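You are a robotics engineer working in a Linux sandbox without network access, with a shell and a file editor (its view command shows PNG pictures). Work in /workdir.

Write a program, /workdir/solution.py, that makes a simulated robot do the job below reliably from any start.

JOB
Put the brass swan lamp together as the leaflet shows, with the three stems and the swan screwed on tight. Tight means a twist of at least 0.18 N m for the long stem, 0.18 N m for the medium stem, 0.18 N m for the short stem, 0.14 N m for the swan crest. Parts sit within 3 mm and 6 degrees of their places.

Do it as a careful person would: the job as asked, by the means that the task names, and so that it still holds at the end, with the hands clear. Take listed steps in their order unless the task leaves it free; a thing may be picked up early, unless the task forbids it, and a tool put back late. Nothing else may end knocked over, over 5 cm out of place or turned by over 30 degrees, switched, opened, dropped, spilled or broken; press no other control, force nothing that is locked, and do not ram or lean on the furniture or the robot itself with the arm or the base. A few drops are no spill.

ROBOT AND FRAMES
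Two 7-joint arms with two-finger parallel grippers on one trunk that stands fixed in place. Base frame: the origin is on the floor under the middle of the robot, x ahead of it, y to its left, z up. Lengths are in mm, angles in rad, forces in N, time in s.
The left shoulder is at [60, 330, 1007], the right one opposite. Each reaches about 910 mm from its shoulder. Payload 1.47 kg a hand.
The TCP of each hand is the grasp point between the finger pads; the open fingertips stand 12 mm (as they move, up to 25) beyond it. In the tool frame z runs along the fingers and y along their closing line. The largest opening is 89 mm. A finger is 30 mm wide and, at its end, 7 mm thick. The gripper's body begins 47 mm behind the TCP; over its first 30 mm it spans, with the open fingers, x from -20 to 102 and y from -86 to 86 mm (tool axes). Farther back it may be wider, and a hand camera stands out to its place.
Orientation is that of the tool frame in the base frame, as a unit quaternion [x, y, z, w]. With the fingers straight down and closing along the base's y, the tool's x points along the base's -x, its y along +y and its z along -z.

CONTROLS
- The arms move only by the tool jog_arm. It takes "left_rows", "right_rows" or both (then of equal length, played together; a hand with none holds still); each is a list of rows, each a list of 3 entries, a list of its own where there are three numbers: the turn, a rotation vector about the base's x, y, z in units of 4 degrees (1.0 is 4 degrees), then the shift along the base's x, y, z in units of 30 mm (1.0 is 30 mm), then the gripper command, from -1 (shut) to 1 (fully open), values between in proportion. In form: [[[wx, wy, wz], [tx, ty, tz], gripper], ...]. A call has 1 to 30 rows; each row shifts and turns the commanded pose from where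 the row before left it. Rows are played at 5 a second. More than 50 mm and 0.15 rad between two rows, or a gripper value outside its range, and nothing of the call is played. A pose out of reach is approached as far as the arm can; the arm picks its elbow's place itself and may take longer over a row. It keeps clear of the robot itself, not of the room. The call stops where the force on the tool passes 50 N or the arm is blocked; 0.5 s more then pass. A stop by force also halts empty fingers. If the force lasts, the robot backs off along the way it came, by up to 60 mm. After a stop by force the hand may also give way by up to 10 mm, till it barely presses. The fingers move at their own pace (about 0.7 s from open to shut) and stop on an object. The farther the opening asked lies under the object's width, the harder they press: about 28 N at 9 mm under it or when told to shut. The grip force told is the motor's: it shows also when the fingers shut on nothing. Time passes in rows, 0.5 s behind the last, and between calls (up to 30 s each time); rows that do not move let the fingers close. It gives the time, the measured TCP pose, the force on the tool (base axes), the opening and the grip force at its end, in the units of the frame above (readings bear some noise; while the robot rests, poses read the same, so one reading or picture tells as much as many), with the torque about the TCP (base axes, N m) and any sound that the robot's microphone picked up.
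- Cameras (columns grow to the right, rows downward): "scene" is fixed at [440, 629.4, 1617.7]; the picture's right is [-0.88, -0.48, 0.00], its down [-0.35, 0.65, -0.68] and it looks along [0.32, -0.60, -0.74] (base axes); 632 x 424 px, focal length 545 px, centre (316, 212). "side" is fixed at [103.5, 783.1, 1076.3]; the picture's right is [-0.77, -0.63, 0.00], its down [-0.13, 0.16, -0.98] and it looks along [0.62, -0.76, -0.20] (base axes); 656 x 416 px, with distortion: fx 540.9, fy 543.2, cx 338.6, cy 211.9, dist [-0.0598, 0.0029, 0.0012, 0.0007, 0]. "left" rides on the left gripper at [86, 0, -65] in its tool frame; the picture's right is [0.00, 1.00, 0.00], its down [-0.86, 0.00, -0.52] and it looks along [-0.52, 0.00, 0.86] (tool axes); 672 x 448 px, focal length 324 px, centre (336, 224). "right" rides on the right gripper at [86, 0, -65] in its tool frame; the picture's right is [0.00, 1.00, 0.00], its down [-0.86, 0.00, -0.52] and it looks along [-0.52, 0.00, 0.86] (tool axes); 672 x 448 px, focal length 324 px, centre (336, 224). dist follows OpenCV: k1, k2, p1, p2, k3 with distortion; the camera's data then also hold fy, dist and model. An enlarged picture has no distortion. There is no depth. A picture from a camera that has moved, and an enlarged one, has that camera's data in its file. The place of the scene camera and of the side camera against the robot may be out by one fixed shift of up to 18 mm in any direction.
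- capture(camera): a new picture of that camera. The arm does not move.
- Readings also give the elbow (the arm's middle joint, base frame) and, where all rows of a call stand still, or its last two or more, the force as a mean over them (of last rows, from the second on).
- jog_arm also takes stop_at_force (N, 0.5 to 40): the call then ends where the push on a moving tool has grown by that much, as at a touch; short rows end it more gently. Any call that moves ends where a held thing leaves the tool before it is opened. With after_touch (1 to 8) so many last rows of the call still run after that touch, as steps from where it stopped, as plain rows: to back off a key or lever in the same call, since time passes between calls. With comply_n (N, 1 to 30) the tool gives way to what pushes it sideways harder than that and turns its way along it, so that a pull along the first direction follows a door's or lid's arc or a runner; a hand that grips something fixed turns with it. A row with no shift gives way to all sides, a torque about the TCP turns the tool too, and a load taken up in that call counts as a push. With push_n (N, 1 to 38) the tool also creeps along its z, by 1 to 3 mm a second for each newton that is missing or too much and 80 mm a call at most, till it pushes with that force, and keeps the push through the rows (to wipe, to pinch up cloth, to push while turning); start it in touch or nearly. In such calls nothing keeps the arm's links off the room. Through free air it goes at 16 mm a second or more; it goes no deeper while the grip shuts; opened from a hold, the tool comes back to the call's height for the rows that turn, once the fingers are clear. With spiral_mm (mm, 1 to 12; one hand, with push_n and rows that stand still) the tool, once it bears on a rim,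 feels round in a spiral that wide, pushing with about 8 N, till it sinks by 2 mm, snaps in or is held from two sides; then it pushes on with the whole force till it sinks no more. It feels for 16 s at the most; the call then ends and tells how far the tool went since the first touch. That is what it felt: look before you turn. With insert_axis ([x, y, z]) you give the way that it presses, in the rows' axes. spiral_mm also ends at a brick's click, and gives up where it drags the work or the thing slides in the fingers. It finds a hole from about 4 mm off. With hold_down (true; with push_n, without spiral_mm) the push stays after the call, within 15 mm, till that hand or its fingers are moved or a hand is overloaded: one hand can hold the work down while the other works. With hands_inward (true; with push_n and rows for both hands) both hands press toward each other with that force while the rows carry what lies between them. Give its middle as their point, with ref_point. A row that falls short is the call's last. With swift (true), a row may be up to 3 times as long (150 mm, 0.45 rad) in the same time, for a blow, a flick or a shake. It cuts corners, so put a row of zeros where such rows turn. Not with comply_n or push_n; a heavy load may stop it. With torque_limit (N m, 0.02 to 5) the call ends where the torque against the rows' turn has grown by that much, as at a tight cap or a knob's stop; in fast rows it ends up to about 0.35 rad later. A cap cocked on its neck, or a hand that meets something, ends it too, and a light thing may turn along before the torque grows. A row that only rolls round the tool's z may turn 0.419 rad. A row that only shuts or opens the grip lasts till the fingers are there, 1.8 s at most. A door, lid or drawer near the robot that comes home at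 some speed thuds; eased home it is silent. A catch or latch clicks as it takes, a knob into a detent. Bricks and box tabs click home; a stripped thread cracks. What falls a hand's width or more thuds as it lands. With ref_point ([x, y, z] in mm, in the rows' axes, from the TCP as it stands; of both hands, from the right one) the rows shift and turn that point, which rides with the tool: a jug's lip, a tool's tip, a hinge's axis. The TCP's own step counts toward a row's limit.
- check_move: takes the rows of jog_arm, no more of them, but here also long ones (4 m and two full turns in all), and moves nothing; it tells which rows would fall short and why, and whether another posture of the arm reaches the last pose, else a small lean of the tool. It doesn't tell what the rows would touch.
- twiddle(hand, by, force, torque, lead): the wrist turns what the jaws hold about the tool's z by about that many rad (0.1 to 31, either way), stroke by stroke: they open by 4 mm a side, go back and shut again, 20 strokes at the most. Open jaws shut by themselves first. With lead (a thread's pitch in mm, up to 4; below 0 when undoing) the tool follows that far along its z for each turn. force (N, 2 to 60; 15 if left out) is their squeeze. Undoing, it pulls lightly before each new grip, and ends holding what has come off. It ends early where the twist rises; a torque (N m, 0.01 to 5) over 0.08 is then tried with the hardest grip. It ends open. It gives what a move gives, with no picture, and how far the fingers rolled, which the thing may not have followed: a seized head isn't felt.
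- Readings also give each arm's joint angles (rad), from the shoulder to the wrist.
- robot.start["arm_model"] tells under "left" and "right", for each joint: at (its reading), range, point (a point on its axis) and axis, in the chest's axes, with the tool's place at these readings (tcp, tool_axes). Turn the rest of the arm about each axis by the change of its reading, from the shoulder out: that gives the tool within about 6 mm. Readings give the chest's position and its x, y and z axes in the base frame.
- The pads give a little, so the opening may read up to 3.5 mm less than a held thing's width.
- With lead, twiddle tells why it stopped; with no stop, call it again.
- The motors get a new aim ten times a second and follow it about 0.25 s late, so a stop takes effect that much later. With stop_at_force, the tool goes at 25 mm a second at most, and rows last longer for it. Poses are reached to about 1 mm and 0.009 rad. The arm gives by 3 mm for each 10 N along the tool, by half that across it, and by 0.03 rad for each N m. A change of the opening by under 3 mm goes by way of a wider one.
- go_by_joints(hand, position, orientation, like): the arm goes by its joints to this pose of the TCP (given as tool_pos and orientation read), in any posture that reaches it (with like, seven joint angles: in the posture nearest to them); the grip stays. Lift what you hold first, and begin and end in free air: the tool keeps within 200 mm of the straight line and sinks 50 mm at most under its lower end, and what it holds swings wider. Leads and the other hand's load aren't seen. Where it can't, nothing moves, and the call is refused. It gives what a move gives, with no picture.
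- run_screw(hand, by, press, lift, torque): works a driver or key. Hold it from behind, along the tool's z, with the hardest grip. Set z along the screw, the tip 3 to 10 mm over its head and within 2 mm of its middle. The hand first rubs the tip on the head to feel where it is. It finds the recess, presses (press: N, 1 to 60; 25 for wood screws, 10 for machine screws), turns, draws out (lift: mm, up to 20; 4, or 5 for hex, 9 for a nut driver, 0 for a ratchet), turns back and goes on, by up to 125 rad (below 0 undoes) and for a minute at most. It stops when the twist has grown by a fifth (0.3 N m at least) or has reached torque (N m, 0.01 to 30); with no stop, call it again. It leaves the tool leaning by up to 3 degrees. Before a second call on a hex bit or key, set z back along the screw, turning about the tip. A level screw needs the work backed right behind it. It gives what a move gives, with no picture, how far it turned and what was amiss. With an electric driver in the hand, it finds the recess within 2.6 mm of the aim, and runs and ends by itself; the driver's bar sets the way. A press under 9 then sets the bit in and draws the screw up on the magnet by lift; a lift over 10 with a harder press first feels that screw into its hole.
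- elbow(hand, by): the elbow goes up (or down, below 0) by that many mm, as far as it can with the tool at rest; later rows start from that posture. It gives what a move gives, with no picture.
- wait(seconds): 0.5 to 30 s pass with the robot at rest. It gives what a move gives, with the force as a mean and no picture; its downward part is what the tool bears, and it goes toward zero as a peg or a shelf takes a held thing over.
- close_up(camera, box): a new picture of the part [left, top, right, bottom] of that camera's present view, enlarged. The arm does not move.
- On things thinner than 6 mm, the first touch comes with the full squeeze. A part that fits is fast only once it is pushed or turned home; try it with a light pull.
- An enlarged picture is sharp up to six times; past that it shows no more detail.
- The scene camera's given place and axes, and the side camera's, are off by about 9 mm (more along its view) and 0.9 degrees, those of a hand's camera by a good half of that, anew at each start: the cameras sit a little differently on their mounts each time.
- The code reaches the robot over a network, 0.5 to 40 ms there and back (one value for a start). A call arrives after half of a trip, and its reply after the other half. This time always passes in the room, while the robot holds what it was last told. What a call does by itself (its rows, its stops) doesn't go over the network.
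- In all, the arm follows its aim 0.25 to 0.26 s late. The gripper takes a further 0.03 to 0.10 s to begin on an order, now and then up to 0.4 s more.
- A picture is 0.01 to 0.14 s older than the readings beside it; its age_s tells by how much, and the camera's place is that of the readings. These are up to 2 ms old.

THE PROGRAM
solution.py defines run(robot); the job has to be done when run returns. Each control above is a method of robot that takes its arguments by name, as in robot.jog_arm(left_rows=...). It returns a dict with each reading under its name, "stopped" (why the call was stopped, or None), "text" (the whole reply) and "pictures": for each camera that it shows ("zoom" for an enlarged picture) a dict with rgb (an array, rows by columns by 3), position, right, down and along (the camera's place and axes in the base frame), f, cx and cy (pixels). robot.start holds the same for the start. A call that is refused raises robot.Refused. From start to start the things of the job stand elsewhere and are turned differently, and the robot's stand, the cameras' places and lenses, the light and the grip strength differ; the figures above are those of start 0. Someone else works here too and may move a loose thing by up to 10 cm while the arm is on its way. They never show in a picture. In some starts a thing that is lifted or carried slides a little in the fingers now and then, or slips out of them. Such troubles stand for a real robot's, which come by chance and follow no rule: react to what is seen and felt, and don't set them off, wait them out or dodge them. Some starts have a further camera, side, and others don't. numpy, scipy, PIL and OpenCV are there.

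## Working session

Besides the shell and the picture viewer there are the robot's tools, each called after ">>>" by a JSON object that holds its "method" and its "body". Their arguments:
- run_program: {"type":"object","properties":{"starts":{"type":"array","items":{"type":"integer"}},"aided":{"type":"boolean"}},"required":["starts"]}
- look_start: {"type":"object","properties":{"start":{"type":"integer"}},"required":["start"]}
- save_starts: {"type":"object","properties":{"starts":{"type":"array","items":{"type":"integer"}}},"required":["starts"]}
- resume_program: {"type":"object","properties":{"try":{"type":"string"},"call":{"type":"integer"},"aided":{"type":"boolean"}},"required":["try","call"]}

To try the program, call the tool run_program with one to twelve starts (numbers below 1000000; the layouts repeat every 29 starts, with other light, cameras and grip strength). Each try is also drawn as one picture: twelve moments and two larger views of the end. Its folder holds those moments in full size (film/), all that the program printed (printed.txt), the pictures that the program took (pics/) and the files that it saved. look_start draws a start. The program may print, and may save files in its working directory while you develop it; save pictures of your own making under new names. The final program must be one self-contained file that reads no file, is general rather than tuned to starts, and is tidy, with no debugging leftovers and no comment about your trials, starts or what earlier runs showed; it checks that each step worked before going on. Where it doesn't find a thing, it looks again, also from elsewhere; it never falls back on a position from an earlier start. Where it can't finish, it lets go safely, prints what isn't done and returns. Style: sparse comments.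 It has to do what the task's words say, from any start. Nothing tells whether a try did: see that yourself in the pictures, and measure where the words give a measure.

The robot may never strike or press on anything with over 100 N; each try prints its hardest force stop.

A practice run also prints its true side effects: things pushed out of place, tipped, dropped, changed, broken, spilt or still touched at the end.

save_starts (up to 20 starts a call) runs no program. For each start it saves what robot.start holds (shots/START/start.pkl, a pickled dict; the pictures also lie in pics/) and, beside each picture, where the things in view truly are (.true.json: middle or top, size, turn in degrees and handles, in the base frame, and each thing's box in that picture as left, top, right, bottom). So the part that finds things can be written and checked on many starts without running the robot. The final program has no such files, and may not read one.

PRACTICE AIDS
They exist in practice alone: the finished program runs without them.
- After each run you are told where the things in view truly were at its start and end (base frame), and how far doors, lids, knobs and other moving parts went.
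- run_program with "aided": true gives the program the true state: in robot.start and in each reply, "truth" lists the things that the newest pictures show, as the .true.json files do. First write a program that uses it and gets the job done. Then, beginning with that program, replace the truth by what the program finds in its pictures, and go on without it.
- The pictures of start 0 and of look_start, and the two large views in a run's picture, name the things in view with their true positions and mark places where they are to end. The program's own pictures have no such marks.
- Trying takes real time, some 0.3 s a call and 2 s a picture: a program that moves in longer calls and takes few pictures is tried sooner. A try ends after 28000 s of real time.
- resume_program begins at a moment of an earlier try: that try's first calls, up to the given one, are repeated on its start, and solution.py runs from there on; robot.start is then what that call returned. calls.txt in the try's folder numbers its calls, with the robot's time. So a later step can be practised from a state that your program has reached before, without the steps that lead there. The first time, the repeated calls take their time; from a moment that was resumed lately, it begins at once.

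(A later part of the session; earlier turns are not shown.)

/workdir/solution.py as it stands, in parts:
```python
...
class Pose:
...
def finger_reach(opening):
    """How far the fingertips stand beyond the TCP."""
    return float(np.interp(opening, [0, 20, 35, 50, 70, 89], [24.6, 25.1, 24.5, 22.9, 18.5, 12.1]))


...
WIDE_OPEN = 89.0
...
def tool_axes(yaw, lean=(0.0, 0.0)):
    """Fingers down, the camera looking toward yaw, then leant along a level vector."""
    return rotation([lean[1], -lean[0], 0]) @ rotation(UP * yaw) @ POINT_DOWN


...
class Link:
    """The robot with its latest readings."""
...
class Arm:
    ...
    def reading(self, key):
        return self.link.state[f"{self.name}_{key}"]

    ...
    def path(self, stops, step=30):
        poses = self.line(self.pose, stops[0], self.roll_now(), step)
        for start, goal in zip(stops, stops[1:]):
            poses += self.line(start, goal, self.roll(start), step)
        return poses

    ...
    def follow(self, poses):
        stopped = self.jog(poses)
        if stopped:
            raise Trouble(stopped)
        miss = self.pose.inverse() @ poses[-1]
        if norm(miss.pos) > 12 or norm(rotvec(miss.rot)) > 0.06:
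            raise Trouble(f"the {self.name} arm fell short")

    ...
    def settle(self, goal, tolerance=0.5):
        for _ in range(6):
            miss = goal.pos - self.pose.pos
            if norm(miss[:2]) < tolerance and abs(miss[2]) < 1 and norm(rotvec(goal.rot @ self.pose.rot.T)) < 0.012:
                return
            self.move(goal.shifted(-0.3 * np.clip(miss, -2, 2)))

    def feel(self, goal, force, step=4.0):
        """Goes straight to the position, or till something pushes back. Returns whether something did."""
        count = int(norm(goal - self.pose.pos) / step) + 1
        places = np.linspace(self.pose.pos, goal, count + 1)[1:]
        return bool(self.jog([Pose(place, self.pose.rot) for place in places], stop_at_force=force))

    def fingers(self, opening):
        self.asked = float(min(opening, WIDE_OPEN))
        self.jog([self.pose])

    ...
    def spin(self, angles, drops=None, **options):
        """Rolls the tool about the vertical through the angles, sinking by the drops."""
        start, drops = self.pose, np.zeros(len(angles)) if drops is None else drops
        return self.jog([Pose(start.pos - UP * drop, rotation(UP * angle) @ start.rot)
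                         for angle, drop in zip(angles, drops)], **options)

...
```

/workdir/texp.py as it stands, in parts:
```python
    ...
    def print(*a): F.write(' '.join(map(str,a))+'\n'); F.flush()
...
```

>>> {"method": "run_program", "body": {"starts": [203,204,205,206,207,208,209,210,211,212,213,227]}}

```text
start 203: the program ran to its end; ended at 1037 s after 663 calls; force stops 0; side effects: none; picture: runs/032_start203/film.png
truly, at the start (base frame, mm): lamp foot middle [559.0, -68.0, 789.0], turned 38.0 degrees; drip dish middle [750.0, 151.0, 767.0], turned -90.0 degrees; lotus collar middle [615.0, 241.0, 764.0], turned -90.0 degrees; five-spout oil bowl middle [744.0, -219.0, 769.0], turned -90.0 degrees; long stem middle [628.0, 104.0, 806.0], turned 76.0 degrees; medium stem middle [707.0, 44.0, 801.0], turned 103.0 degrees; short stem middle [783.0, -303.0, 779.0], turned -90.0 degrees; swan crest middle [550.0, -293.0, 785.0], turned 155.0 degrees
truly, at the end (base frame, mm): lamp foot middle [558.0, -68.0, 789.0], turned 37.0 degrees; drip dish middle [558.0, -68.0, 802.0], turned -97.0 degrees; lotus collar middle [558.0, -67.0, 892.0], turned -124.0 degrees; five-spout oil bowl middle [554.0, -64.0, 964.0], turned -123.0 degrees; long stem middle [558.0, -68.0, 859.0], turned 25.0 degrees; medium stem middle [558.0, -68.0, 941.0], turned 85.0 degrees; short stem middle [558.0, -68.0, 996.0], turned -129.0 degrees; swan crest middle [560.0, -67.0, 1036.0], turned -173.0 degrees
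The lamp is assembled and tight.

start 204: the program ran to its end; ended at 1151 s after 754 calls; force stops 0; side effects: none; picture: runs/032_start204/film.png
truly, at the start (base frame, mm): lamp foot middle [402.0, 131.0, 789.0], turned -100.0 degrees; drip dish middle [598.0, 272.0, 767.0], turned -92.0 degrees; lotus collar middle [465.0, 366.0, 764.0], turned -92.0 degrees; five-spout oil bowl middle [583.0, -97.0, 769.0], turned -92.0 degrees; long stem middle [532.0, -4.0, 806.0], turned -10.0 degrees; medium stem middle [467.0, 2.0, 801.0], turned 168.0 degrees; short stem middle [527.0, -318.0, 779.0], turned 101.0 degrees; swan crest middle [649.0, -226.0, 785.0], turned -57.0 degrees; green felt board middle [528.0, 94.0, 753.0], turned -92.0 degrees
truly, at the end (base frame, mm): lamp foot middle [401.0, 131.0, 789.0], turned -101.0 degrees; drip dish middle [400.0, 131.0, 802.0], turned -133.0 degrees; lotus collar middle [401.0, 131.0, 892.0], turned -148.0 degrees; five-spout oil bowl middle [397.0, 127.0, 964.0], turned -36.0 degrees; long stem middle [401.0, 131.0, 859.0], turned -46.0 degrees; medium stem middle [401.0, 131.0, 941.0], turned 154.0 degrees; short stem middle [400.0, 131.0, 996.0], turned 138.0 degrees; swan crest middle [399.0, 131.0, 1036.0], turned 31.0 degrees
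Trying again: the lotus collar is no longer where it was.
The lamp is assembled and tight.

start 205: the program ran to its end; ended at 1034 s after 698 calls; force stops 0; side effects: none; picture: runs/032_start205/film.png
truly, at the start (base frame, mm): lamp foot middle [450.0, -202.0, 789.0], turned 114.0 degrees; drip dish middle [636.0, -9.0, 767.0], turned -91.0 degrees; lotus collar middle [502.0, 82.0, 764.0], turned -91.0 degrees; five-spout oil bowl middle [627.0, -379.0, 769.0], turned -91.0 degrees; long stem middle [479.0, -75.0, 806.0], turned 87.0 degrees; medium stem middle [717.0, -459.0, 801.0], turned 128.0 degrees; short stem middle [433.0, -365.0, 779.0], turned 162.0 degrees; swan crest middle [636.0, -274.0, 785.0], turned 31.0 degrees; green felt board middle [569.0, -188.0, 753.0], turned -91.0 degrees
truly, at the end (base frame, mm): lamp foot middle [451.0, -201.0, 789.0], turned 113.0 degrees; drip dish middle [451.0, -201.0, 802.0], turned -124.0 degrees; lotus collar middle [452.0, -201.0, 892.0], turned -130.0 degrees; five-spout oil bowl middle [447.0, -199.0, 964.0], turned -110.0 degrees; long stem middle [451.0, -201.0, 859.0], turned 22.0 degrees; medium stem middle [451.0, -201.0, 941.0], turned 161.0 degrees; short stem middle [451.0, -201.0, 996.0], turned 167.0 degrees; swan crest middle [450.0, -202.0, 1036.0], turned 8.0 degrees
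The lamp is assembled and tight.

start 206: the program ran to its end; ended at 1177 s after 751 calls; force stops 0; side effects: none; picture: runs/032_start206/film.png
truly, at the start (base frame, mm): lamp foot middle [664.0, -59.0, 789.0], turned -117.0 degrees; drip dish middle [645.0, 110.0, 767.0], turned -90.0 degrees; lotus collar middle [509.0, 199.0, 764.0], turned -90.0 degrees; five-spout oil bowl middle [642.0, -260.0, 769.0], turned -90.0 degrees; long stem middle [583.0, 205.0, 806.0], turned -156.0 degrees; medium stem middle [557.0, -365.0, 801.0], turned 115.0 degrees; short stem middle [500.0, -92.0, 779.0], turned -132.0 degrees; swan crest middle [621.0, -460.0, 785.0], turned 88.0 degrees; green felt board middle [581.0, -71.0, 753.0], turned -90.0 degrees
truly, at the end (base frame, mm): lamp foot middle [547.0, -3.0, 789.0], turned -114.0 degrees; drip dish middle [547.0, -4.0, 802.0], turned -55.0 degrees; lotus collar middle [547.0, -4.0, 892.0], turned -117.0 degrees; five-spout oil bowl middle [542.0, -4.0, 964.0], turned -82.0 degrees; long stem middle [547.0, -3.0, 859.0], turned 152.0 degrees; medium stem middle [547.0, -3.0, 941.0], turned 132.0 degrees; short stem middle [547.0, -3.0, 996.0], turned 115.0 degrees; swan crest middle [548.0, -2.0, 1036.0], turned -158.0 degrees
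The lamp is assembled and tight.

start 207: the program ran to its end; ended at 1179 s after 785 calls; force stops 0; side effects: none; picture: runs/032_start207/film.png
truly, at the start (base frame, mm): lamp foot middle [655.0, 26.0, 789.0], turned -19.0 degrees; drip dish middle [631.0, 199.0, 767.0], turned -91.0 degrees; lotus collar middle [498.0, 291.0, 764.0], turned -91.0 degrees; five-spout oil bowl middle [618.0, -171.0, 769.0], turned -91.0 degrees; long stem middle [672.0, 291.0, 806.0], turned 108.0 degrees; medium stem middle [449.0, 102.0, 801.0], turned 40.0 degrees; short stem middle [423.0, -315.0, 779.0], turned -7.0 degrees; swan crest middle [410.0, -242.0, 785.0], turned -97.0 degrees; green felt board middle [562.0, 20.0, 753.0], turned -91.0 degrees
truly, at the end (base frame, mm): lamp foot middle [569.0, 35.0, 789.0], turned -23.0 degrees; drip dish middle [569.0, 35.0, 802.0], turned -143.0 degrees; lotus collar middle [569.0, 34.0, 892.0], turned -112.0 degrees; five-spout oil bowl middle [564.0, 36.0, 964.0], turned -109.0 degrees; long stem middle [569.0, 35.0, 859.0], turned 60.0 degrees; medium stem middle [569.0, 35.0, 941.0], turned 55.0 degrees; short stem middle [569.0, 35.0, 996.0], turned 30.0 degrees; swan crest middle [568.0, 36.0, 1036.0], turned -41.0 degrees
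Trying again: the medium stem sat badly in the fingers.
Trying again: the oil bowl is no longer where it was.
Trying again: the oil bowl slipped out of the fingers.
Trying again: the oil bowl slipped out of the fingers.
The lamp is assembled and tight.

start 208: the program ran to its end; ended at 1039 s after 661 calls; force stops 0; side effects: none; picture: runs/032_start208/film.png
truly, at the start (base frame, mm): lamp foot middle [631.0, 74.0, 789.0], turned 87.0 degrees; drip dish middle [703.0, 250.0, 767.0], turned -92.0 degrees; lotus collar middle [571.0, 344.0, 764.0], turned -92.0 degrees; five-spout oil bowl middle [684.0, -120.0, 769.0], turned -92.0 degrees; long stem middle [514.0, 268.0, 806.0], turned 69.0 degrees; medium stem middle [594.0, -111.0, 801.0], turned 19.0 degrees; short stem middle [592.0, -49.0, 779.0], turned 12.0 degrees; swan crest middle [489.0, -90.0, 785.0], turned -56.0 degrees; green felt board middle [631.0, 72.0, 753.0], turned -92.0 degrees
truly, at the end (base frame, mm): lamp foot middle [548.0, 72.0, 789.0], turned 86.0 degrees; drip dish middle [547.0, 72.0, 802.0], turned -99.0 degrees; lotus collar middle [548.0, 72.0, 892.0], turned -141.0 degrees; five-spout oil bowl middle [543.0, 71.0, 964.0], turned -80.0 degrees; long stem middle [548.0, 72.0, 859.0], turned 20.0 degrees; medium stem middle [548.0, 72.0, 941.0], turned -64.0 degrees; short stem middle [548.0, 72.0, 996.0], turned 51.0 degrees; swan crest middle [547.0, 73.0, 1036.0], turned -37.0 degrees
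The lamp is assembled and tight.

start 209: the program ran to its end; ended at 1063 s after 661 calls; force stops 0; side effects: none; picture: runs/032_start209/film.png
truly, at the start (base frame, mm): lamp foot middle [648.0, -224.0, 789.0], turned 100.0 degrees; drip dish middle [659.0, -6.0, 767.0], turned -91.0 degrees; lotus collar middle [525.0, 87.0, 764.0], turned -91.0 degrees; five-spout oil bowl middle [646.0, -375.0, 769.0], turned -91.0 degrees; long stem middle [510.0, 18.0, 806.0], turned -101.0 degrees; medium stem middle [444.0, -42.0, 801.0], turned 149.0 degrees; short stem middle [492.0, -136.0, 779.0], turned 26.0 degrees; swan crest middle [492.0, -250.0, 785.0], turned -130.0 degrees; green felt board middle [590.0, -184.0, 753.0], turned -91.0 degrees
truly, at the end (base frame, mm): lamp foot middle [585.0, -124.0, 789.0], turned 96.0 degrees; drip dish middle [585.0, -124.0, 802.0], turned -108.0 degrees; lotus collar middle [585.0, -124.0, 892.0], turned -110.0 degrees; five-spout oil bowl middle [581.0, -127.0, 964.0], turned -46.0 degrees; long stem middle [585.0, -124.0, 859.0], turned -138.0 degrees; medium stem middle [585.0, -124.0, 941.0], turned 116.0 degrees; short stem middle [585.0, -124.0, 996.0], turned -35.0 degrees; swan crest middle [583.0, -124.0, 1036.0], turned 5.0 degrees
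The lamp is assembled and tight.

start 210: the program ran to its end; ended at 1067 s after 670 calls; force stops 0; side effects: none; picture: runs/032_start210/film.png
truly, at the start (base frame, mm): lamp foot middle [704.0, 18.0, 789.0], turned 102.0 degrees; drip dish middle [680.0, 184.0, 767.0], turned -87.0 degrees; lotus collar middle [540.0, 267.0, 764.0], turned -87.0 degrees; five-spout oil bowl middle [693.0, -186.0, 769.0], turned -87.0 degrees; long stem middle [492.0, 94.0, 806.0], turned -68.0 degrees; medium stem middle [556.0, 62.0, 801.0], turned 133.0 degrees; short stem middle [566.0, -370.0, 779.0], turned 42.0 degrees; swan crest middle [617.0, -272.0, 785.0], turned 9.0 degrees; green felt board middle [624.0, 1.0, 753.0], turned -87.0 degrees
truly, at the end (base frame, mm): lamp foot middle [556.0, -57.0, 789.0], turned 104.0 degrees; drip dish middle [557.0, -57.0, 802.0], turned -70.0 degrees; lotus collar middle [556.0, -57.0, 892.0], turned -127.0 degrees; five-spout oil bowl middle [551.0, -58.0, 964.0], turned -79.0 degrees; long stem middle [556.0, -57.0, 859.0], turned -120.0 degrees; medium stem middle [556.0, -57.0, 941.0], turned 68.0 degrees; short stem middle [556.0, -57.0, 996.0], turned 37.0 degrees; swan crest middle [555.0, -57.0, 1036.0], turned 22.0 degrees
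The lamp is assembled and tight.

start 211: the program ran to its end; ended at 1078 s after 706 calls; force stops 0; side effects: none; picture: runs/032_start211/film.png
truly, at the start (base frame, mm): lamp foot middle [546.0, 106.0, 789.0], turned -64.0 degrees; drip dish middle [747.0, 251.0, 767.0], turned -92.0 degrees; lotus collar middle [616.0, 347.0, 764.0], turned -92.0 degrees; five-spout oil bowl middle [726.0, -118.0, 769.0], turned -92.0 degrees; long stem middle [824.0, 68.0, 806.0], turned -45.0 degrees; medium stem middle [559.0, -83.0, 801.0], turned 25.0 degrees; short stem middle [609.0, -30.0, 779.0], turned -73.0 degrees; swan crest middle [740.0, -250.0, 785.0], turned 36.0 degrees; green felt board middle [674.0, 74.0, 753.0], turned -92.0 degrees
truly, at the end (base frame, mm): lamp foot middle [546.0, 108.0, 789.0], turned -65.0 degrees; drip dish middle [546.0, 108.0, 802.0], turned -98.0 degrees; lotus collar middle [546.0, 108.0, 892.0], turned -129.0 degrees; five-spout oil bowl middle [541.0, 108.0, 964.0], turned -89.0 degrees; long stem middle [546.0, 108.0, 859.0], turned -75.0 degrees; medium stem middle [546.0, 108.0, 941.0], turned 32.0 degrees; short stem middle [546.0, 108.0, 996.0], turned -91.0 degrees; swan crest middle [544.0, 107.0, 1036.0], turned 26.0 degrees
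Trying again: the drip dish is no longer where it was.
The lamp is assembled and tight.

start 212: the program ran to its end; ended at 1239 s after 814 calls; force stops 0; side effects: none; picture: runs/032_start212/film.png
truly, at the start (base frame, mm): lamp foot middle [701.0, -37.0, 789.0], turned 28.0 degrees; drip dish middle [681.0, 130.0, 767.0], turned -91.0 degrees; lotus collar middle [548.0, 223.0, 764.0], turned -91.0 degrees; five-spout oil bowl middle [668.0, -240.0, 769.0], turned -91.0 degrees; long stem middle [558.0, -90.0, 806.0], turned 88.0 degrees; medium stem middle [511.0, -27.0, 801.0], turned -65.0 degrees; short stem middle [558.0, -360.0, 779.0], turned -128.0 degrees; swan crest middle [500.0, -244.0, 785.0], turned -149.0 degrees; green felt board middle [612.0, -48.0, 753.0], turned -91.0 degrees
truly, at the end (base frame, mm): lamp foot middle [604.0, 10.0, 789.0], turned 17.0 degrees; drip dish middle [604.0, 11.0, 802.0], turned -82.0 degrees; lotus collar middle [604.0, 10.0, 892.0], turned -116.0 degrees; five-spout oil bowl middle [598.0, 10.0, 964.0], turned -92.0 degrees; long stem middle [604.0, 10.0, 859.0], turned 35.0 degrees; medium stem middle [604.0, 10.0, 941.0], turned 1.0 degrees; short stem middle [604.0, 10.0, 996.0], turned -107.0 degrees; swan crest middle [605.0, 11.0, 1036.0], turned -153.0 degrees
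The lamp is assembled and tight.

start 213: the program ran to its end; ended at 1003 s after 658 calls; force stops 0; side effects: none; picture: runs/032_start213/film.png
truly, at the start (base frame, mm): lamp foot middle [496.0, -112.0, 789.0], turned -11.0 degrees; drip dish middle [677.0, 141.0, 767.0], turned -88.0 degrees; lotus collar middle [539.0, 226.0, 764.0], turned -88.0 degrees; five-spout oil bowl middle [686.0, -229.0, 769.0], turned -88.0 degrees; long stem middle [487.0, 24.0, 806.0], turned 60.0 degrees; medium stem middle [608.0, -441.0, 801.0], turned -123.0 degrees; short stem middle [752.0, -354.0, 779.0], turned -133.0 degrees; swan crest middle [519.0, -275.0, 785.0], turned 23.0 degrees; green felt board middle [619.0, -41.0, 753.0], turned -88.0 degrees
truly, at the end (base frame, mm): lamp foot middle [496.0, -112.0, 789.0], turned -12.0 degrees; drip dish middle [496.0, -112.0, 802.0], turned -142.0 degrees; lotus collar middle [496.0, -112.0, 892.0], turned -125.0 degrees; five-spout oil bowl middle [492.0, -113.0, 964.0], turned -92.0 degrees; long stem middle [496.0, -112.0, 859.0], turned 16.0 degrees; medium stem middle [496.0, -112.0, 941.0], turned -100.0 degrees; short stem middle [496.0, -112.0, 996.0], turned -124.0 degrees; swan crest middle [495.0, -112.0, 1036.0], turned 9.0 degrees
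The lamp is assembled and tight.

start 227: the program ran to its end; ended at 1135 s after 722 calls; force stops 0; side effects: none; picture: runs/032_start227/film.png
truly, at the start (base frame, mm): lamp foot middle [625.0, 64.0, 789.0], turned 90.0 degrees; drip dish middle [676.0, 211.0, 767.0], turned -89.0 degrees; lotus collar middle [540.0, 299.0, 764.0], turned -89.0 degrees; five-spout oil bowl middle [676.0, -159.0, 769.0], turned -89.0 degrees; long stem middle [468.0, 101.0, 806.0], turned 125.0 degrees; medium stem middle [618.0, -277.0, 801.0], turned -75.0 degrees; short stem middle [493.0, 7.0, 779.0], turned 161.0 degrees; swan crest middle [775.0, -28.0, 785.0], turned -149.0 degrees; green felt board middle [614.0, 30.0, 753.0], turned -89.0 degrees
truly, at the end (base frame, mm): lamp foot middle [590.0, 65.0, 789.0], turned 89.0 degrees; drip dish middle [590.0, 65.0, 802.0], turned -98.0 degrees; lotus collar middle [590.0, 65.0, 892.0], turned -109.0 degrees; five-spout oil bowl middle [585.0, 64.0, 964.0], turned -76.0 degrees; long stem middle [590.0, 65.0, 859.0], turned 72.0 degrees; medium stem middle [590.0, 65.0, 941.0], turned -54.0 degrees; short stem middle [590.0, 65.0, 996.0], turned 84.0 degrees; swan crest middle [591.0, 66.0, 1036.0], turned -154.0 degrees
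Trying again: the oil bowl is no longer where it was.
The lamp is assembled and tight.
```

View /workdir/runs/032_start207/film.png

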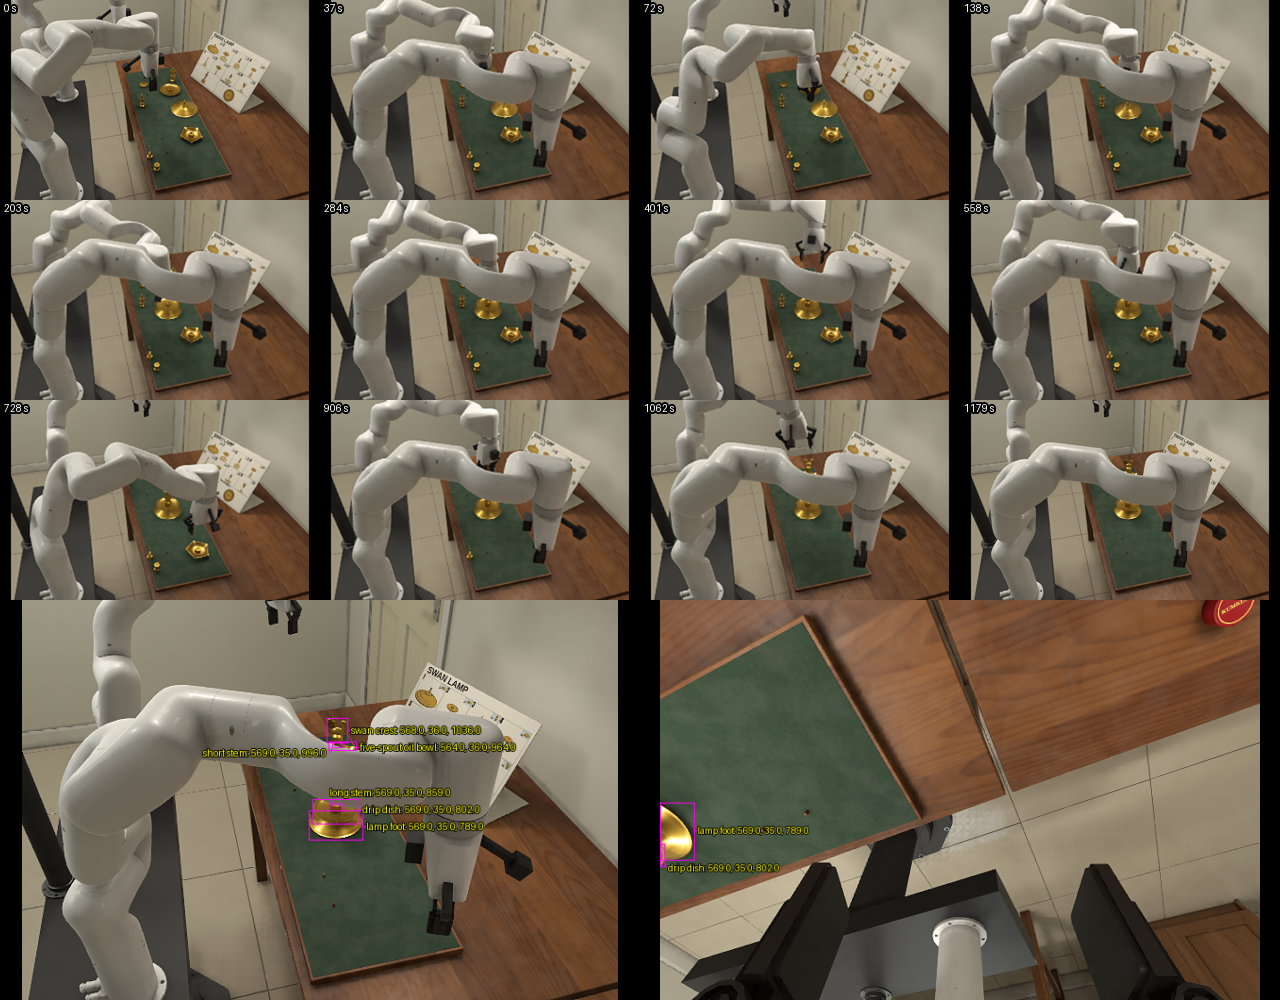

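>>> {"method": "run_program", "body": {"starts": [214,215,216,217,218,219,220,221,222,223,224,225]}}

```text
start 214: the program ran to its end; ended at 1077 s after 703 calls; force stops 0; side effects: none; picture: runs/033_start214/film.png
truly, at the start (base frame, mm): lamp foot middle [515.0, 213.0, 789.0], turned 111.0 degrees; drip dish middle [673.0, 309.0, 767.0], turned -88.0 degrees; lotus collar middle [535.0, 395.0, 764.0], turned -88.0 degrees; five-spout oil bowl middle [680.0, -61.0, 769.0], turned -88.0 degrees; long stem middle [505.0, 456.0, 806.0], turned -87.0 degrees; medium stem middle [761.0, -30.0, 801.0], turned 126.0 degrees; short stem middle [714.0, -265.0, 779.0], turned 60.0 degrees; swan crest middle [526.0, 53.0, 785.0], turned 25.0 degrees; green felt board middle [614.0, 127.0, 753.0], turned -88.0 degrees
truly, at the end (base frame, mm): lamp foot middle [514.0, 168.0, 789.0], turned 110.0 degrees; drip dish middle [514.0, 168.0, 802.0], turned -129.0 degrees; lotus collar middle [514.0, 167.0, 892.0], turned -127.0 degrees; five-spout oil bowl middle [509.0, 168.0, 964.0], turned -90.0 degrees; long stem middle [514.0, 168.0, 859.0], turned -142.0 degrees; medium stem middle [514.0, 168.0, 941.0], turned 130.0 degrees; short stem middle [514.0, 168.0, 996.0], turned 104.0 degrees; swan crest middle [513.0, 167.0, 1036.0], turned 25.0 degrees
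Trying again: the drip dish is no longer where it was.
The lamp is assembled and tight.

start 215: the program ran to its end; ended at 1211 s after 783 calls; force stops 0; side effects: none; picture: runs/033_start215/film.png
truly, at the start (base frame, mm): lamp foot middle [637.0, 0.0, 789.0], turned -94.0 degrees; drip dish middle [639.0, 143.0, 767.0], turned -92.0 degrees; lotus collar middle [508.0, 237.0, 764.0], turned -92.0 degrees; five-spout oil bowl middle [622.0, -227.0, 769.0], turned -92.0 degrees; long stem middle [451.0, -87.0, 806.0], turned -95.0 degrees; medium stem middle [721.0, -110.0, 801.0], turned -14.0 degrees; short stem middle [515.0, -18.0, 779.0], turned -120.0 degrees; swan crest middle [445.0, -329.0, 785.0], turned 97.0 degrees; green felt board middle [568.0, -35.0, 753.0], turned -92.0 degrees
truly, at the end (base frame, mm): lamp foot middle [593.0, -80.0, 789.0], turned -88.0 degrees; drip dish middle [593.0, -80.0, 802.0], turned -99.0 degrees; lotus collar middle [592.0, -80.0, 892.0], turned -112.0 degrees; five-spout oil bowl middle [588.0, -80.0, 964.0], turned -94.0 degrees; long stem middle [593.0, -80.0, 859.0], turned -154.0 degrees; medium stem middle [593.0, -80.0, 941.0], turned -44.0 degrees; short stem middle [593.0, -80.0, 996.0], turned -47.0 degrees; swan crest middle [594.0, -80.0, 1036.0], turned -153.0 degrees
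Trying again: the drip dish is no longer where it was.
The lamp is assembled and tight.

start 216: the program ran to its end; ended at 983 s after 635 calls; force stops 0; side effects: none; picture: runs/033_start216/film.png
truly, at the start (base frame, mm): lamp foot middle [571.0, 79.0, 789.0], turned -90.0 degrees; drip dish middle [586.0, 259.0, 767.0], turned -90.0 degrees; lotus collar middle [452.0, 349.0, 764.0], turned -90.0 degrees; five-spout oil bowl middle [581.0, -111.0, 769.0], turned -90.0 degrees; long stem middle [535.0, -25.0, 806.0], turned 2.0 degrees; medium stem middle [371.0, -25.0, 801.0], turned 162.0 degrees; short stem middle [497.0, -270.0, 779.0], turned -169.0 degrees; swan crest middle [363.0, -207.0, 785.0], turned -105.0 degrees; green felt board middle [521.0, 79.0, 753.0], turned -90.0 degrees
truly, at the end (base frame, mm): lamp foot middle [572.0, 79.0, 789.0], turned -91.0 degrees; drip dish middle [572.0, 79.0, 802.0], turned -97.0 degrees; lotus collar middle [573.0, 79.0, 892.0], turned -141.0 degrees; five-spout oil bowl middle [568.0, 80.0, 964.0], turned -106.0 degrees; long stem middle [572.0, 79.0, 859.0], turned -33.0 degrees; medium stem middle [572.0, 79.0, 941.0], turned 145.0 degrees; short stem middle [572.0, 79.0, 996.0], turned -157.0 degrees; swan crest middle [570.0, 79.0, 1036.0], turned -7.0 degrees
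The lamp is assembled and tight.

start 217: the program ran to its end; ended at 1068 s after 702 calls; force stops 0; side effects: none; picture: runs/033_start217/film.png
truly, at the start (base frame, mm): lamp foot middle [491.0, 113.0, 789.0], turned 33.0 degrees; drip dish middle [600.0, 304.0, 767.0], turned -89.0 degrees; lotus collar middle [464.0, 392.0, 764.0], turned -89.0 degrees; five-spout oil bowl middle [599.0, -66.0, 769.0], turned -89.0 degrees; long stem middle [675.0, 183.0, 806.0], turned 24.0 degrees; medium stem middle [658.0, 56.0, 801.0], turned 94.0 degrees; short stem middle [336.0, -87.0, 752.0], turned 89.0 degrees; swan crest middle [329.0, -142.0, 748.0], turned 80.0 degrees; green felt board middle [537.0, 123.0, 753.0], turned -89.0 degrees
truly, at the end (base frame, mm): lamp foot middle [490.0, 112.0, 789.0], turned 31.0 degrees; drip dish middle [489.0, 112.0, 802.0], turned -146.0 degrees; lotus collar middle [490.0, 112.0, 892.0], turned -143.0 degrees; five-spout oil bowl middle [485.0, 111.0, 964.0], turned -83.0 degrees; long stem middle [490.0, 112.0, 859.0], turned 12.0 degrees; medium stem middle [490.0, 112.0, 941.0], turned 75.0 degrees; short stem middle [490.0, 112.0, 996.0], turned -163.0 degrees; swan crest middle [490.0, 113.0, 1036.0], turned -97.0 degrees
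Trying again: the drip dish is no longer where it was.
The lamp is assembled and tight.

start 218: the program ran to its end; ended at 996 s after 634 calls; force stops 0; side effects: none; picture: runs/033_start218/film.png
truly, at the start (base frame, mm): lamp foot middle [596.0, -12.0, 789.0], turned 115.0 degrees; drip dish middle [758.0, 117.0, 767.0], turned -89.0 degrees; lotus collar middle [622.0, 205.0, 764.0], turned -89.0 degrees; five-spout oil bowl middle [756.0, -253.0, 769.0], turned -89.0 degrees; long stem middle [712.0, 235.0, 806.0], turned -72.0 degrees; medium stem middle [575.0, -276.0, 801.0], turned -46.0 degrees; short stem middle [725.0, -437.0, 779.0], turned 62.0 degrees; swan crest middle [703.0, -154.0, 785.0], turned -44.0 degrees; green felt board middle [694.0, -64.0, 753.0], turned -89.0 degrees
truly, at the end (base frame, mm): lamp foot middle [595.0, -11.0, 789.0], turned 113.0 degrees; drip dish middle [595.0, -11.0, 802.0], turned -99.0 degrees; lotus collar middle [595.0, -12.0, 892.0], turned -110.0 degrees; five-spout oil bowl middle [591.0, -9.0, 964.0], turned -106.0 degrees; long stem middle [595.0, -11.0, 859.0], turned -106.0 degrees; medium stem middle [595.0, -11.0, 941.0], turned -53.0 degrees; short stem middle [595.0, -11.0, 996.0], turned 92.0 degrees; swan crest middle [594.0, -12.0, 1036.0], turned 24.0 degrees
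The lamp is assembled and tight.

start 219: the program ran to its end; ended at 1041 s after 675 calls; force stops 0; side effects: none; picture: runs/033_start219/film.png
truly, at the start (base frame, mm): lamp foot middle [445.0, 113.0, 789.0], turned 66.0 degrees; drip dish middle [630.0, 205.0, 767.0], turned -91.0 degrees; lotus collar middle [496.0, 298.0, 764.0], turned -91.0 degrees; five-spout oil bowl middle [617.0, -164.0, 769.0], turned -91.0 degrees; long stem middle [401.0, -81.0, 806.0], turned 179.0 degrees; medium stem middle [524.0, -250.0, 801.0], turned -73.0 degrees; short stem middle [546.0, -383.0, 779.0], turned -112.0 degrees; swan crest middle [398.0, -224.0, 785.0], turned 141.0 degrees; green felt board middle [561.0, 27.0, 753.0], turned -91.0 degrees
truly, at the end (base frame, mm): lamp foot middle [445.0, 113.0, 789.0], turned 65.0 degrees; drip dish middle [445.0, 113.0, 802.0], turned -81.0 degrees; lotus collar middle [444.0, 113.0, 892.0], turned -108.0 degrees; five-spout oil bowl middle [441.0, 117.0, 964.0], turned -120.0 degrees; long stem middle [445.0, 113.0, 859.0], turned 177.0 degrees; medium stem middle [445.0, 113.0, 941.0], turned -118.0 degrees; short stem middle [445.0, 113.0, 996.0], turned -101.0 degrees; swan crest middle [446.0, 112.0, 1036.0], turned 127.0 degrees
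Trying again: the oil bowl is no longer where it was.
The lamp is assembled and tight.

start 220: the program ran to its end; ended at 1028 s after 671 calls; force stops 0; side effects: none; picture: runs/033_start220/film.png
truly, at the start (base frame, mm): lamp foot middle [511.0, -151.0, 789.0], turned -50.0 degrees; drip dish middle [691.0, 15.0, 767.0], turned -90.0 degrees; lotus collar middle [557.0, 106.0, 764.0], turned -90.0 degrees; five-spout oil bowl middle [683.0, -355.0, 769.0], turned -90.0 degrees; long stem middle [491.0, 74.0, 806.0], turned 78.0 degrees; medium stem middle [501.0, -449.0, 801.0], turned -122.0 degrees; short stem middle [707.0, -162.0, 779.0], turned -39.0 degrees; swan crest middle [668.0, -573.0, 785.0], turned 44.0 degrees; green felt board middle [625.0, -165.0, 753.0], turned -90.0 degrees
truly, at the end (base frame, mm): lamp foot middle [513.0, -150.0, 789.0], turned -50.0 degrees; drip dish middle [514.0, -150.0, 802.0], turned -82.0 degrees; lotus collar middle [513.0, -149.0, 892.0], turned -127.0 degrees; five-spout oil bowl middle [508.0, -150.0, 964.0], turned -92.0 degrees; long stem middle [513.0, -150.0, 859.0], turned 39.0 degrees; medium stem middle [513.0, -150.0, 941.0], turned -104.0 degrees; short stem middle [513.0, -150.0, 996.0], turned -54.0 degrees; swan crest middle [512.0, -150.0, 1036.0], turned 9.0 degrees
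The lamp is assembled and tight.

start 221: the program ran to its end; ended at 1171 s after 760 calls; force stops 0; side effects: none; picture: runs/033_start221/film.png
truly, at the start (base frame, mm): lamp foot middle [599.0, -1.0, 789.0], turned -93.0 degrees; drip dish middle [693.0, 188.0, 767.0], turned -92.0 degrees; lotus collar middle [561.0, 281.0, 764.0], turned -92.0 degrees; five-spout oil bowl middle [677.0, -182.0, 769.0], turned -92.0 degrees; long stem middle [464.0, -128.0, 806.0], turned 131.0 degrees; medium stem middle [765.0, -199.0, 801.0], turned 65.0 degrees; short stem middle [709.0, -332.0, 779.0], turned -12.0 degrees; swan crest middle [782.0, 11.0, 785.0], turned -50.0 degrees; green felt board middle [623.0, 10.0, 753.0], turned -92.0 degrees
truly, at the end (base frame, mm): lamp foot middle [569.0, -23.0, 789.0], turned -93.0 degrees; drip dish middle [569.0, -23.0, 802.0], turned -73.0 degrees; lotus collar middle [569.0, -24.0, 892.0], turned -126.0 degrees; five-spout oil bowl middle [564.0, -21.0, 964.0], turned -110.0 degrees; long stem middle [569.0, -23.0, 859.0], turned 117.0 degrees; medium stem middle [569.0, -23.0, 941.0], turned 72.0 degrees; short stem middle [569.0, -23.0, 996.0], turned 15.0 degrees; swan crest middle [568.0, -22.0, 1036.0], turned -50.0 degrees
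Trying again: the lotus collar is no longer where it was.
The lamp is assembled and tight.

start 222: the program ran to its end; ended at 1151 s after 742 calls; force stops 0; side effects: none; picture: runs/033_start222/film.png
truly, at the start (base frame, mm): lamp foot middle [652.0, 85.0, 789.0], turned 174.0 degrees; drip dish middle [749.0, 232.0, 767.0], turned -93.0 degrees; lotus collar middle [619.0, 329.0, 764.0], turned -93.0 degrees; five-spout oil bowl middle [724.0, -137.0, 769.0], turned -93.0 degrees; long stem middle [577.0, 267.0, 806.0], turned -98.0 degrees; medium stem middle [561.0, -107.0, 801.0], turned -171.0 degrees; short stem middle [736.0, -313.0, 779.0], turned -82.0 degrees; swan crest middle [513.0, -38.0, 785.0], turned 49.0 degrees; green felt board middle [674.0, 55.0, 753.0], turned -93.0 degrees
truly, at the end (base frame, mm): lamp foot middle [581.0, 76.0, 789.0], turned 170.0 degrees; drip dish middle [581.0, 76.0, 802.0], turned -83.0 degrees; lotus collar middle [580.0, 75.0, 892.0], turned 172.0 degrees; five-spout oil bowl middle [575.0, 74.0, 964.0], turned -65.0 degrees; long stem middle [581.0, 76.0, 859.0], turned -132.0 degrees; medium stem middle [581.0, 76.0, 941.0], turned -173.0 degrees; short stem middle [581.0, 76.0, 996.0], turned -67.0 degrees; swan crest middle [582.0, 75.0, 1036.0], turned 160.0 degrees
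Trying again: the lotus collar is no longer where it was.
The lamp is assembled and tight.

start 223: the program ran to its end; ended at 1181 s after 800 calls; force stops 0; side effects: none; picture: runs/033_start223/film.png
truly, at the start (base frame, mm): lamp foot middle [591.0, 52.0, 789.0], turned -89.0 degrees; drip dish middle [603.0, 232.0, 767.0], turned -89.0 degrees; lotus collar middle [467.0, 320.0, 764.0], turned -89.0 degrees; five-spout oil bowl middle [604.0, -138.0, 769.0], turned -89.0 degrees; long stem middle [436.0, 108.0, 806.0], turned 144.0 degrees; medium stem middle [679.0, -268.0, 801.0], turned -19.0 degrees; short stem middle [456.0, -174.0, 779.0], turned -135.0 degrees; swan crest middle [423.0, -273.0, 785.0], turned -8.0 degrees; green felt board middle [541.0, 51.0, 753.0], turned -89.0 degrees
truly, at the end (base frame, mm): lamp foot middle [571.0, 42.0, 789.0], turned -88.0 degrees; drip dish middle [571.0, 41.0, 802.0], turned -99.0 degrees; lotus collar middle [572.0, 42.0, 892.0], turned -115.0 degrees; five-spout oil bowl middle [566.0, 42.0, 964.0], turned -97.0 degrees; long stem middle [571.0, 42.0, 859.0], turned 125.0 degrees; medium stem middle [571.0, 42.0, 941.0], turned -54.0 degrees; short stem middle [571.0, 42.0, 996.0], turned -138.0 degrees; swan crest middle [570.0, 42.0, 1036.0], turned 24.0 degrees
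Trying again: the oil bowl is no longer where it was.
The lamp is assembled and tight.

start 224: the program ran to its end; ended at 1006 s after 653 calls; force stops 0; side effects: none; picture: runs/033_start224/film.png
truly, at the start (base frame, mm): lamp foot middle [540.0, 98.0, 789.0], turned -16.0 degrees; drip dish middle [721.0, 358.0, 767.0], turned -90.0 degrees; lotus collar middle [586.0, 447.0, 764.0], turned -90.0 degrees; five-spout oil bowl middle [718.0, -12.0, 769.0], turned -90.0 degrees; long stem middle [697.0, 254.0, 806.0], turned -116.0 degrees; medium stem middle [803.0, 222.0, 801.0], turned 84.0 degrees; short stem middle [594.0, -49.0, 779.0], turned 77.0 degrees; swan crest middle [717.0, -166.0, 785.0], turned 104.0 degrees; green felt board middle [657.0, 177.0, 753.0], turned -90.0 degrees
truly, at the end (base frame, mm): lamp foot middle [541.0, 99.0, 789.0], turned -17.0 degrees; drip dish middle [541.0, 99.0, 802.0], turned -140.0 degrees; lotus collar middle [541.0, 99.0, 892.0], turned -141.0 degrees; five-spout oil bowl middle [536.0, 99.0, 964.0], turned -91.0 degrees; long stem middle [541.0, 99.0, 859.0], turned -157.0 degrees; medium stem middle [541.0, 99.0, 941.0], turned 21.0 degrees; short stem middle [541.0, 99.0, 996.0], turned -24.0 degrees; swan crest middle [539.0, 99.0, 1036.0], turned -7.0 degrees
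The lamp is assembled and tight.

start 225: the program ran to its end; ended at 1087 s after 706 calls; force stops 0; side effects: none; picture: runs/033_start225/film.png
truly, at the start (base frame, mm): lamp foot middle [684.0, -71.0, 789.0], turned -145.0 degrees; drip dish middle [730.0, 98.0, 767.0], turned -91.0 degrees; lotus collar middle [596.0, 189.0, 764.0], turned -91.0 degrees; five-spout oil bowl middle [721.0, -272.0, 769.0], turned -91.0 degrees; long stem middle [824.0, 124.0, 806.0], turned 132.0 degrees; medium stem middle [523.0, 4.0, 801.0], turned 74.0 degrees; short stem middle [594.0, -201.0, 779.0], turned -129.0 degrees; swan crest middle [558.0, -431.0, 785.0], turned -42.0 degrees; green felt board middle [663.0, -82.0, 753.0], turned -91.0 degrees
truly, at the end (base frame, mm): lamp foot middle [571.0, -93.0, 789.0], turned -140.0 degrees; drip dish middle [572.0, -92.0, 802.0], turned -98.0 degrees; lotus collar middle [572.0, -93.0, 892.0], turned -142.0 degrees; five-spout oil bowl middle [567.0, -93.0, 964.0], turned -91.0 degrees; long stem middle [571.0, -93.0, 859.0], turned 93.0 degrees; medium stem middle [571.0, -93.0, 941.0], turned -35.0 degrees; short stem middle [571.0, -93.0, 996.0], turned 89.0 degrees; swan crest middle [570.0, -94.0, 1036.0], turned 23.0 degrees
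The lamp is assembled and tight.
```

```bash
cd /workdir && cp solution.py tmp/final_solution.py && cat > tmp/probe.py <<'E'

def _init(self, link, name):
    self.link, self.name, self.side = link, name, 1 if name == "left" else -1
    self.shoulder = np.array([60, 330 * self.side, 1007.])
    self.asked = WIDE_OPEN; self.load = self.hold = self.grasp = self.exit = None
Arm.__init__ = _init
def run(robot):
    link = Link(robot); arm = Arm(link, "left")
    x, y, yaw = (572, 79, -7) if robot.start["time"] < 995 else (541, 99, -7)
    pos = np.array([x, y, 1009 + 17 + finger_reach(15)])
    pose = Pose(pos, tool_axes(np.radians(yaw) + np.pi))
    arm.follow(arm.path([Pose([*arm.pose.pos[:2], 1140], arm.pose.rot), Pose([x, y, 1140], pose.rot)]))
    arm.fingers(60); arm.feel(pos, 4); arm.settle(pose, 0.4); arm.fingers(0)
    seen = []
    for _ in range(30):
        arm.spin([0.01, 0.02])
        seen.append(arm.reading("moment")[2])
    print("opening", arm.opening, "moments", seen)
E
cat tmp/final_solution.py tmp/probe.py > solution.py
```

```text
(no output)
```

>>> {"method": "resume_program", "body": {"try": "033_start216", "call": 635}}

```text
start 216: the program ran to its end; ended at 1024 s after 35 calls; force stops 0; side effects: lamp swan is still touched; picture: runs/034_start216/film.png
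truly, at the start (base frame, mm): lamp foot middle [571.0, 79.0, 789.0], turned -90.0 degrees; drip dish middle [586.0, 259.0, 767.0], turned -90.0 degrees; lotus collar middle [452.0, 349.0, 764.0], turned -90.0 degrees; five-spout oil bowl middle [581.0, -111.0, 769.0], turned -90.0 degrees; long stem middle [535.0, -25.0, 806.0], turned 2.0 degrees; medium stem middle [371.0, -25.0, 801.0], turned 162.0 degrees; short stem middle [497.0, -270.0, 779.0], turned -169.0 degrees; swan crest middle [363.0, -207.0, 785.0], turned -105.0 degrees; green felt board middle [521.0, 79.0, 753.0], turned -90.0 degrees
truly, at the end (base frame, mm): lamp foot middle [572.0, 79.0, 789.0], turned -90.0 degrees; drip dish middle [572.0, 79.0, 802.0], turned -97.0 degrees; lotus collar middle [573.0, 79.0, 892.0], turned -137.0 degrees; five-spout oil bowl middle [567.0, 80.0, 964.0], turned -100.0 degrees; long stem middle [572.0, 79.0, 859.0], turned -31.0 degrees; medium stem middle [572.0, 79.0, 941.0], turned 150.0 degrees; short stem middle [572.0, 79.0, 996.0], turned -148.0 degrees; swan crest middle [571.0, 78.0, 1036.0], turned 26.0 degrees; green felt board middle [521.0, 79.0, 753.0], turned -90.0 degrees; swan lamp leaflet middle [888.0, 217.0, 873.0], turned -84.0 degrees
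opening 15.7 moments [-0.09, -0.16, -0.17, -0.16, -0.14, -0.19, -0.2, -0.18, -0.18, -0.15, -0.17, -0.18, -0.23, -0.21, -0.17, -0.13, -0.14, -0.17, -0.14, -0.13, -0.16, -0.17, -0.11, -0.11, -0.11, -0.09, -0.08, -0.04, -0.1, -0.06]
```

>>> {"method": "resume_program", "body": {"try": "033_start224", "call": 653}}

```text
start 224: the program ran to its end; ended at 1045 s after 34 calls; force stops 0; side effects: lamp swan is still touched; picture: runs/035_start224/film.png
truly, at the start (base frame, mm): lamp foot middle [540.0, 98.0, 789.0], turned -16.0 degrees; drip dish middle [721.0, 358.0, 767.0], turned -90.0 degrees; lotus collar middle [586.0, 447.0, 764.0], turned -90.0 degrees; five-spout oil bowl middle [718.0, -12.0, 769.0], turned -90.0 degrees; long stem middle [697.0, 254.0, 806.0], turned -116.0 degrees; medium stem middle [803.0, 222.0, 801.0], turned 84.0 degrees; short stem middle [594.0, -49.0, 779.0], turned 77.0 degrees; swan crest middle [717.0, -166.0, 785.0], turned 104.0 degrees; green felt board middle [657.0, 177.0, 753.0], turned -90.0 degrees
truly, at the end (base frame, mm): lamp foot middle [541.0, 99.0, 789.0], turned -17.0 degrees; drip dish middle [541.0, 99.0, 802.0], turned -140.0 degrees; lotus collar middle [541.0, 99.0, 892.0], turned -138.0 degrees; five-spout oil bowl middle [536.0, 99.0, 964.0], turned -85.0 degrees; long stem middle [541.0, 99.0, 859.0], turned -155.0 degrees; medium stem middle [541.0, 99.0, 941.0], turned 26.0 degrees; short stem middle [541.0, 99.0, 996.0], turned -16.0 degrees; swan crest middle [539.0, 98.0, 1036.0], turned 25.0 degrees; green felt board middle [657.0, 178.0, 753.0], turned -90.0 degrees
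opening 15.2 moments [-0.14, -0.16, -0.21, -0.15, -0.2, -0.2, -0.22, -0.19, -0.27, -0.23, -0.21, -0.19, -0.22, -0.25, -0.13, -0.14, -0.14, -0.07, -0.16, -0.11, -0.12, -0.12, -0.11, -0.11, -0.09, -0.05, -0.06, -0.09, -0.06, -0.05]
```

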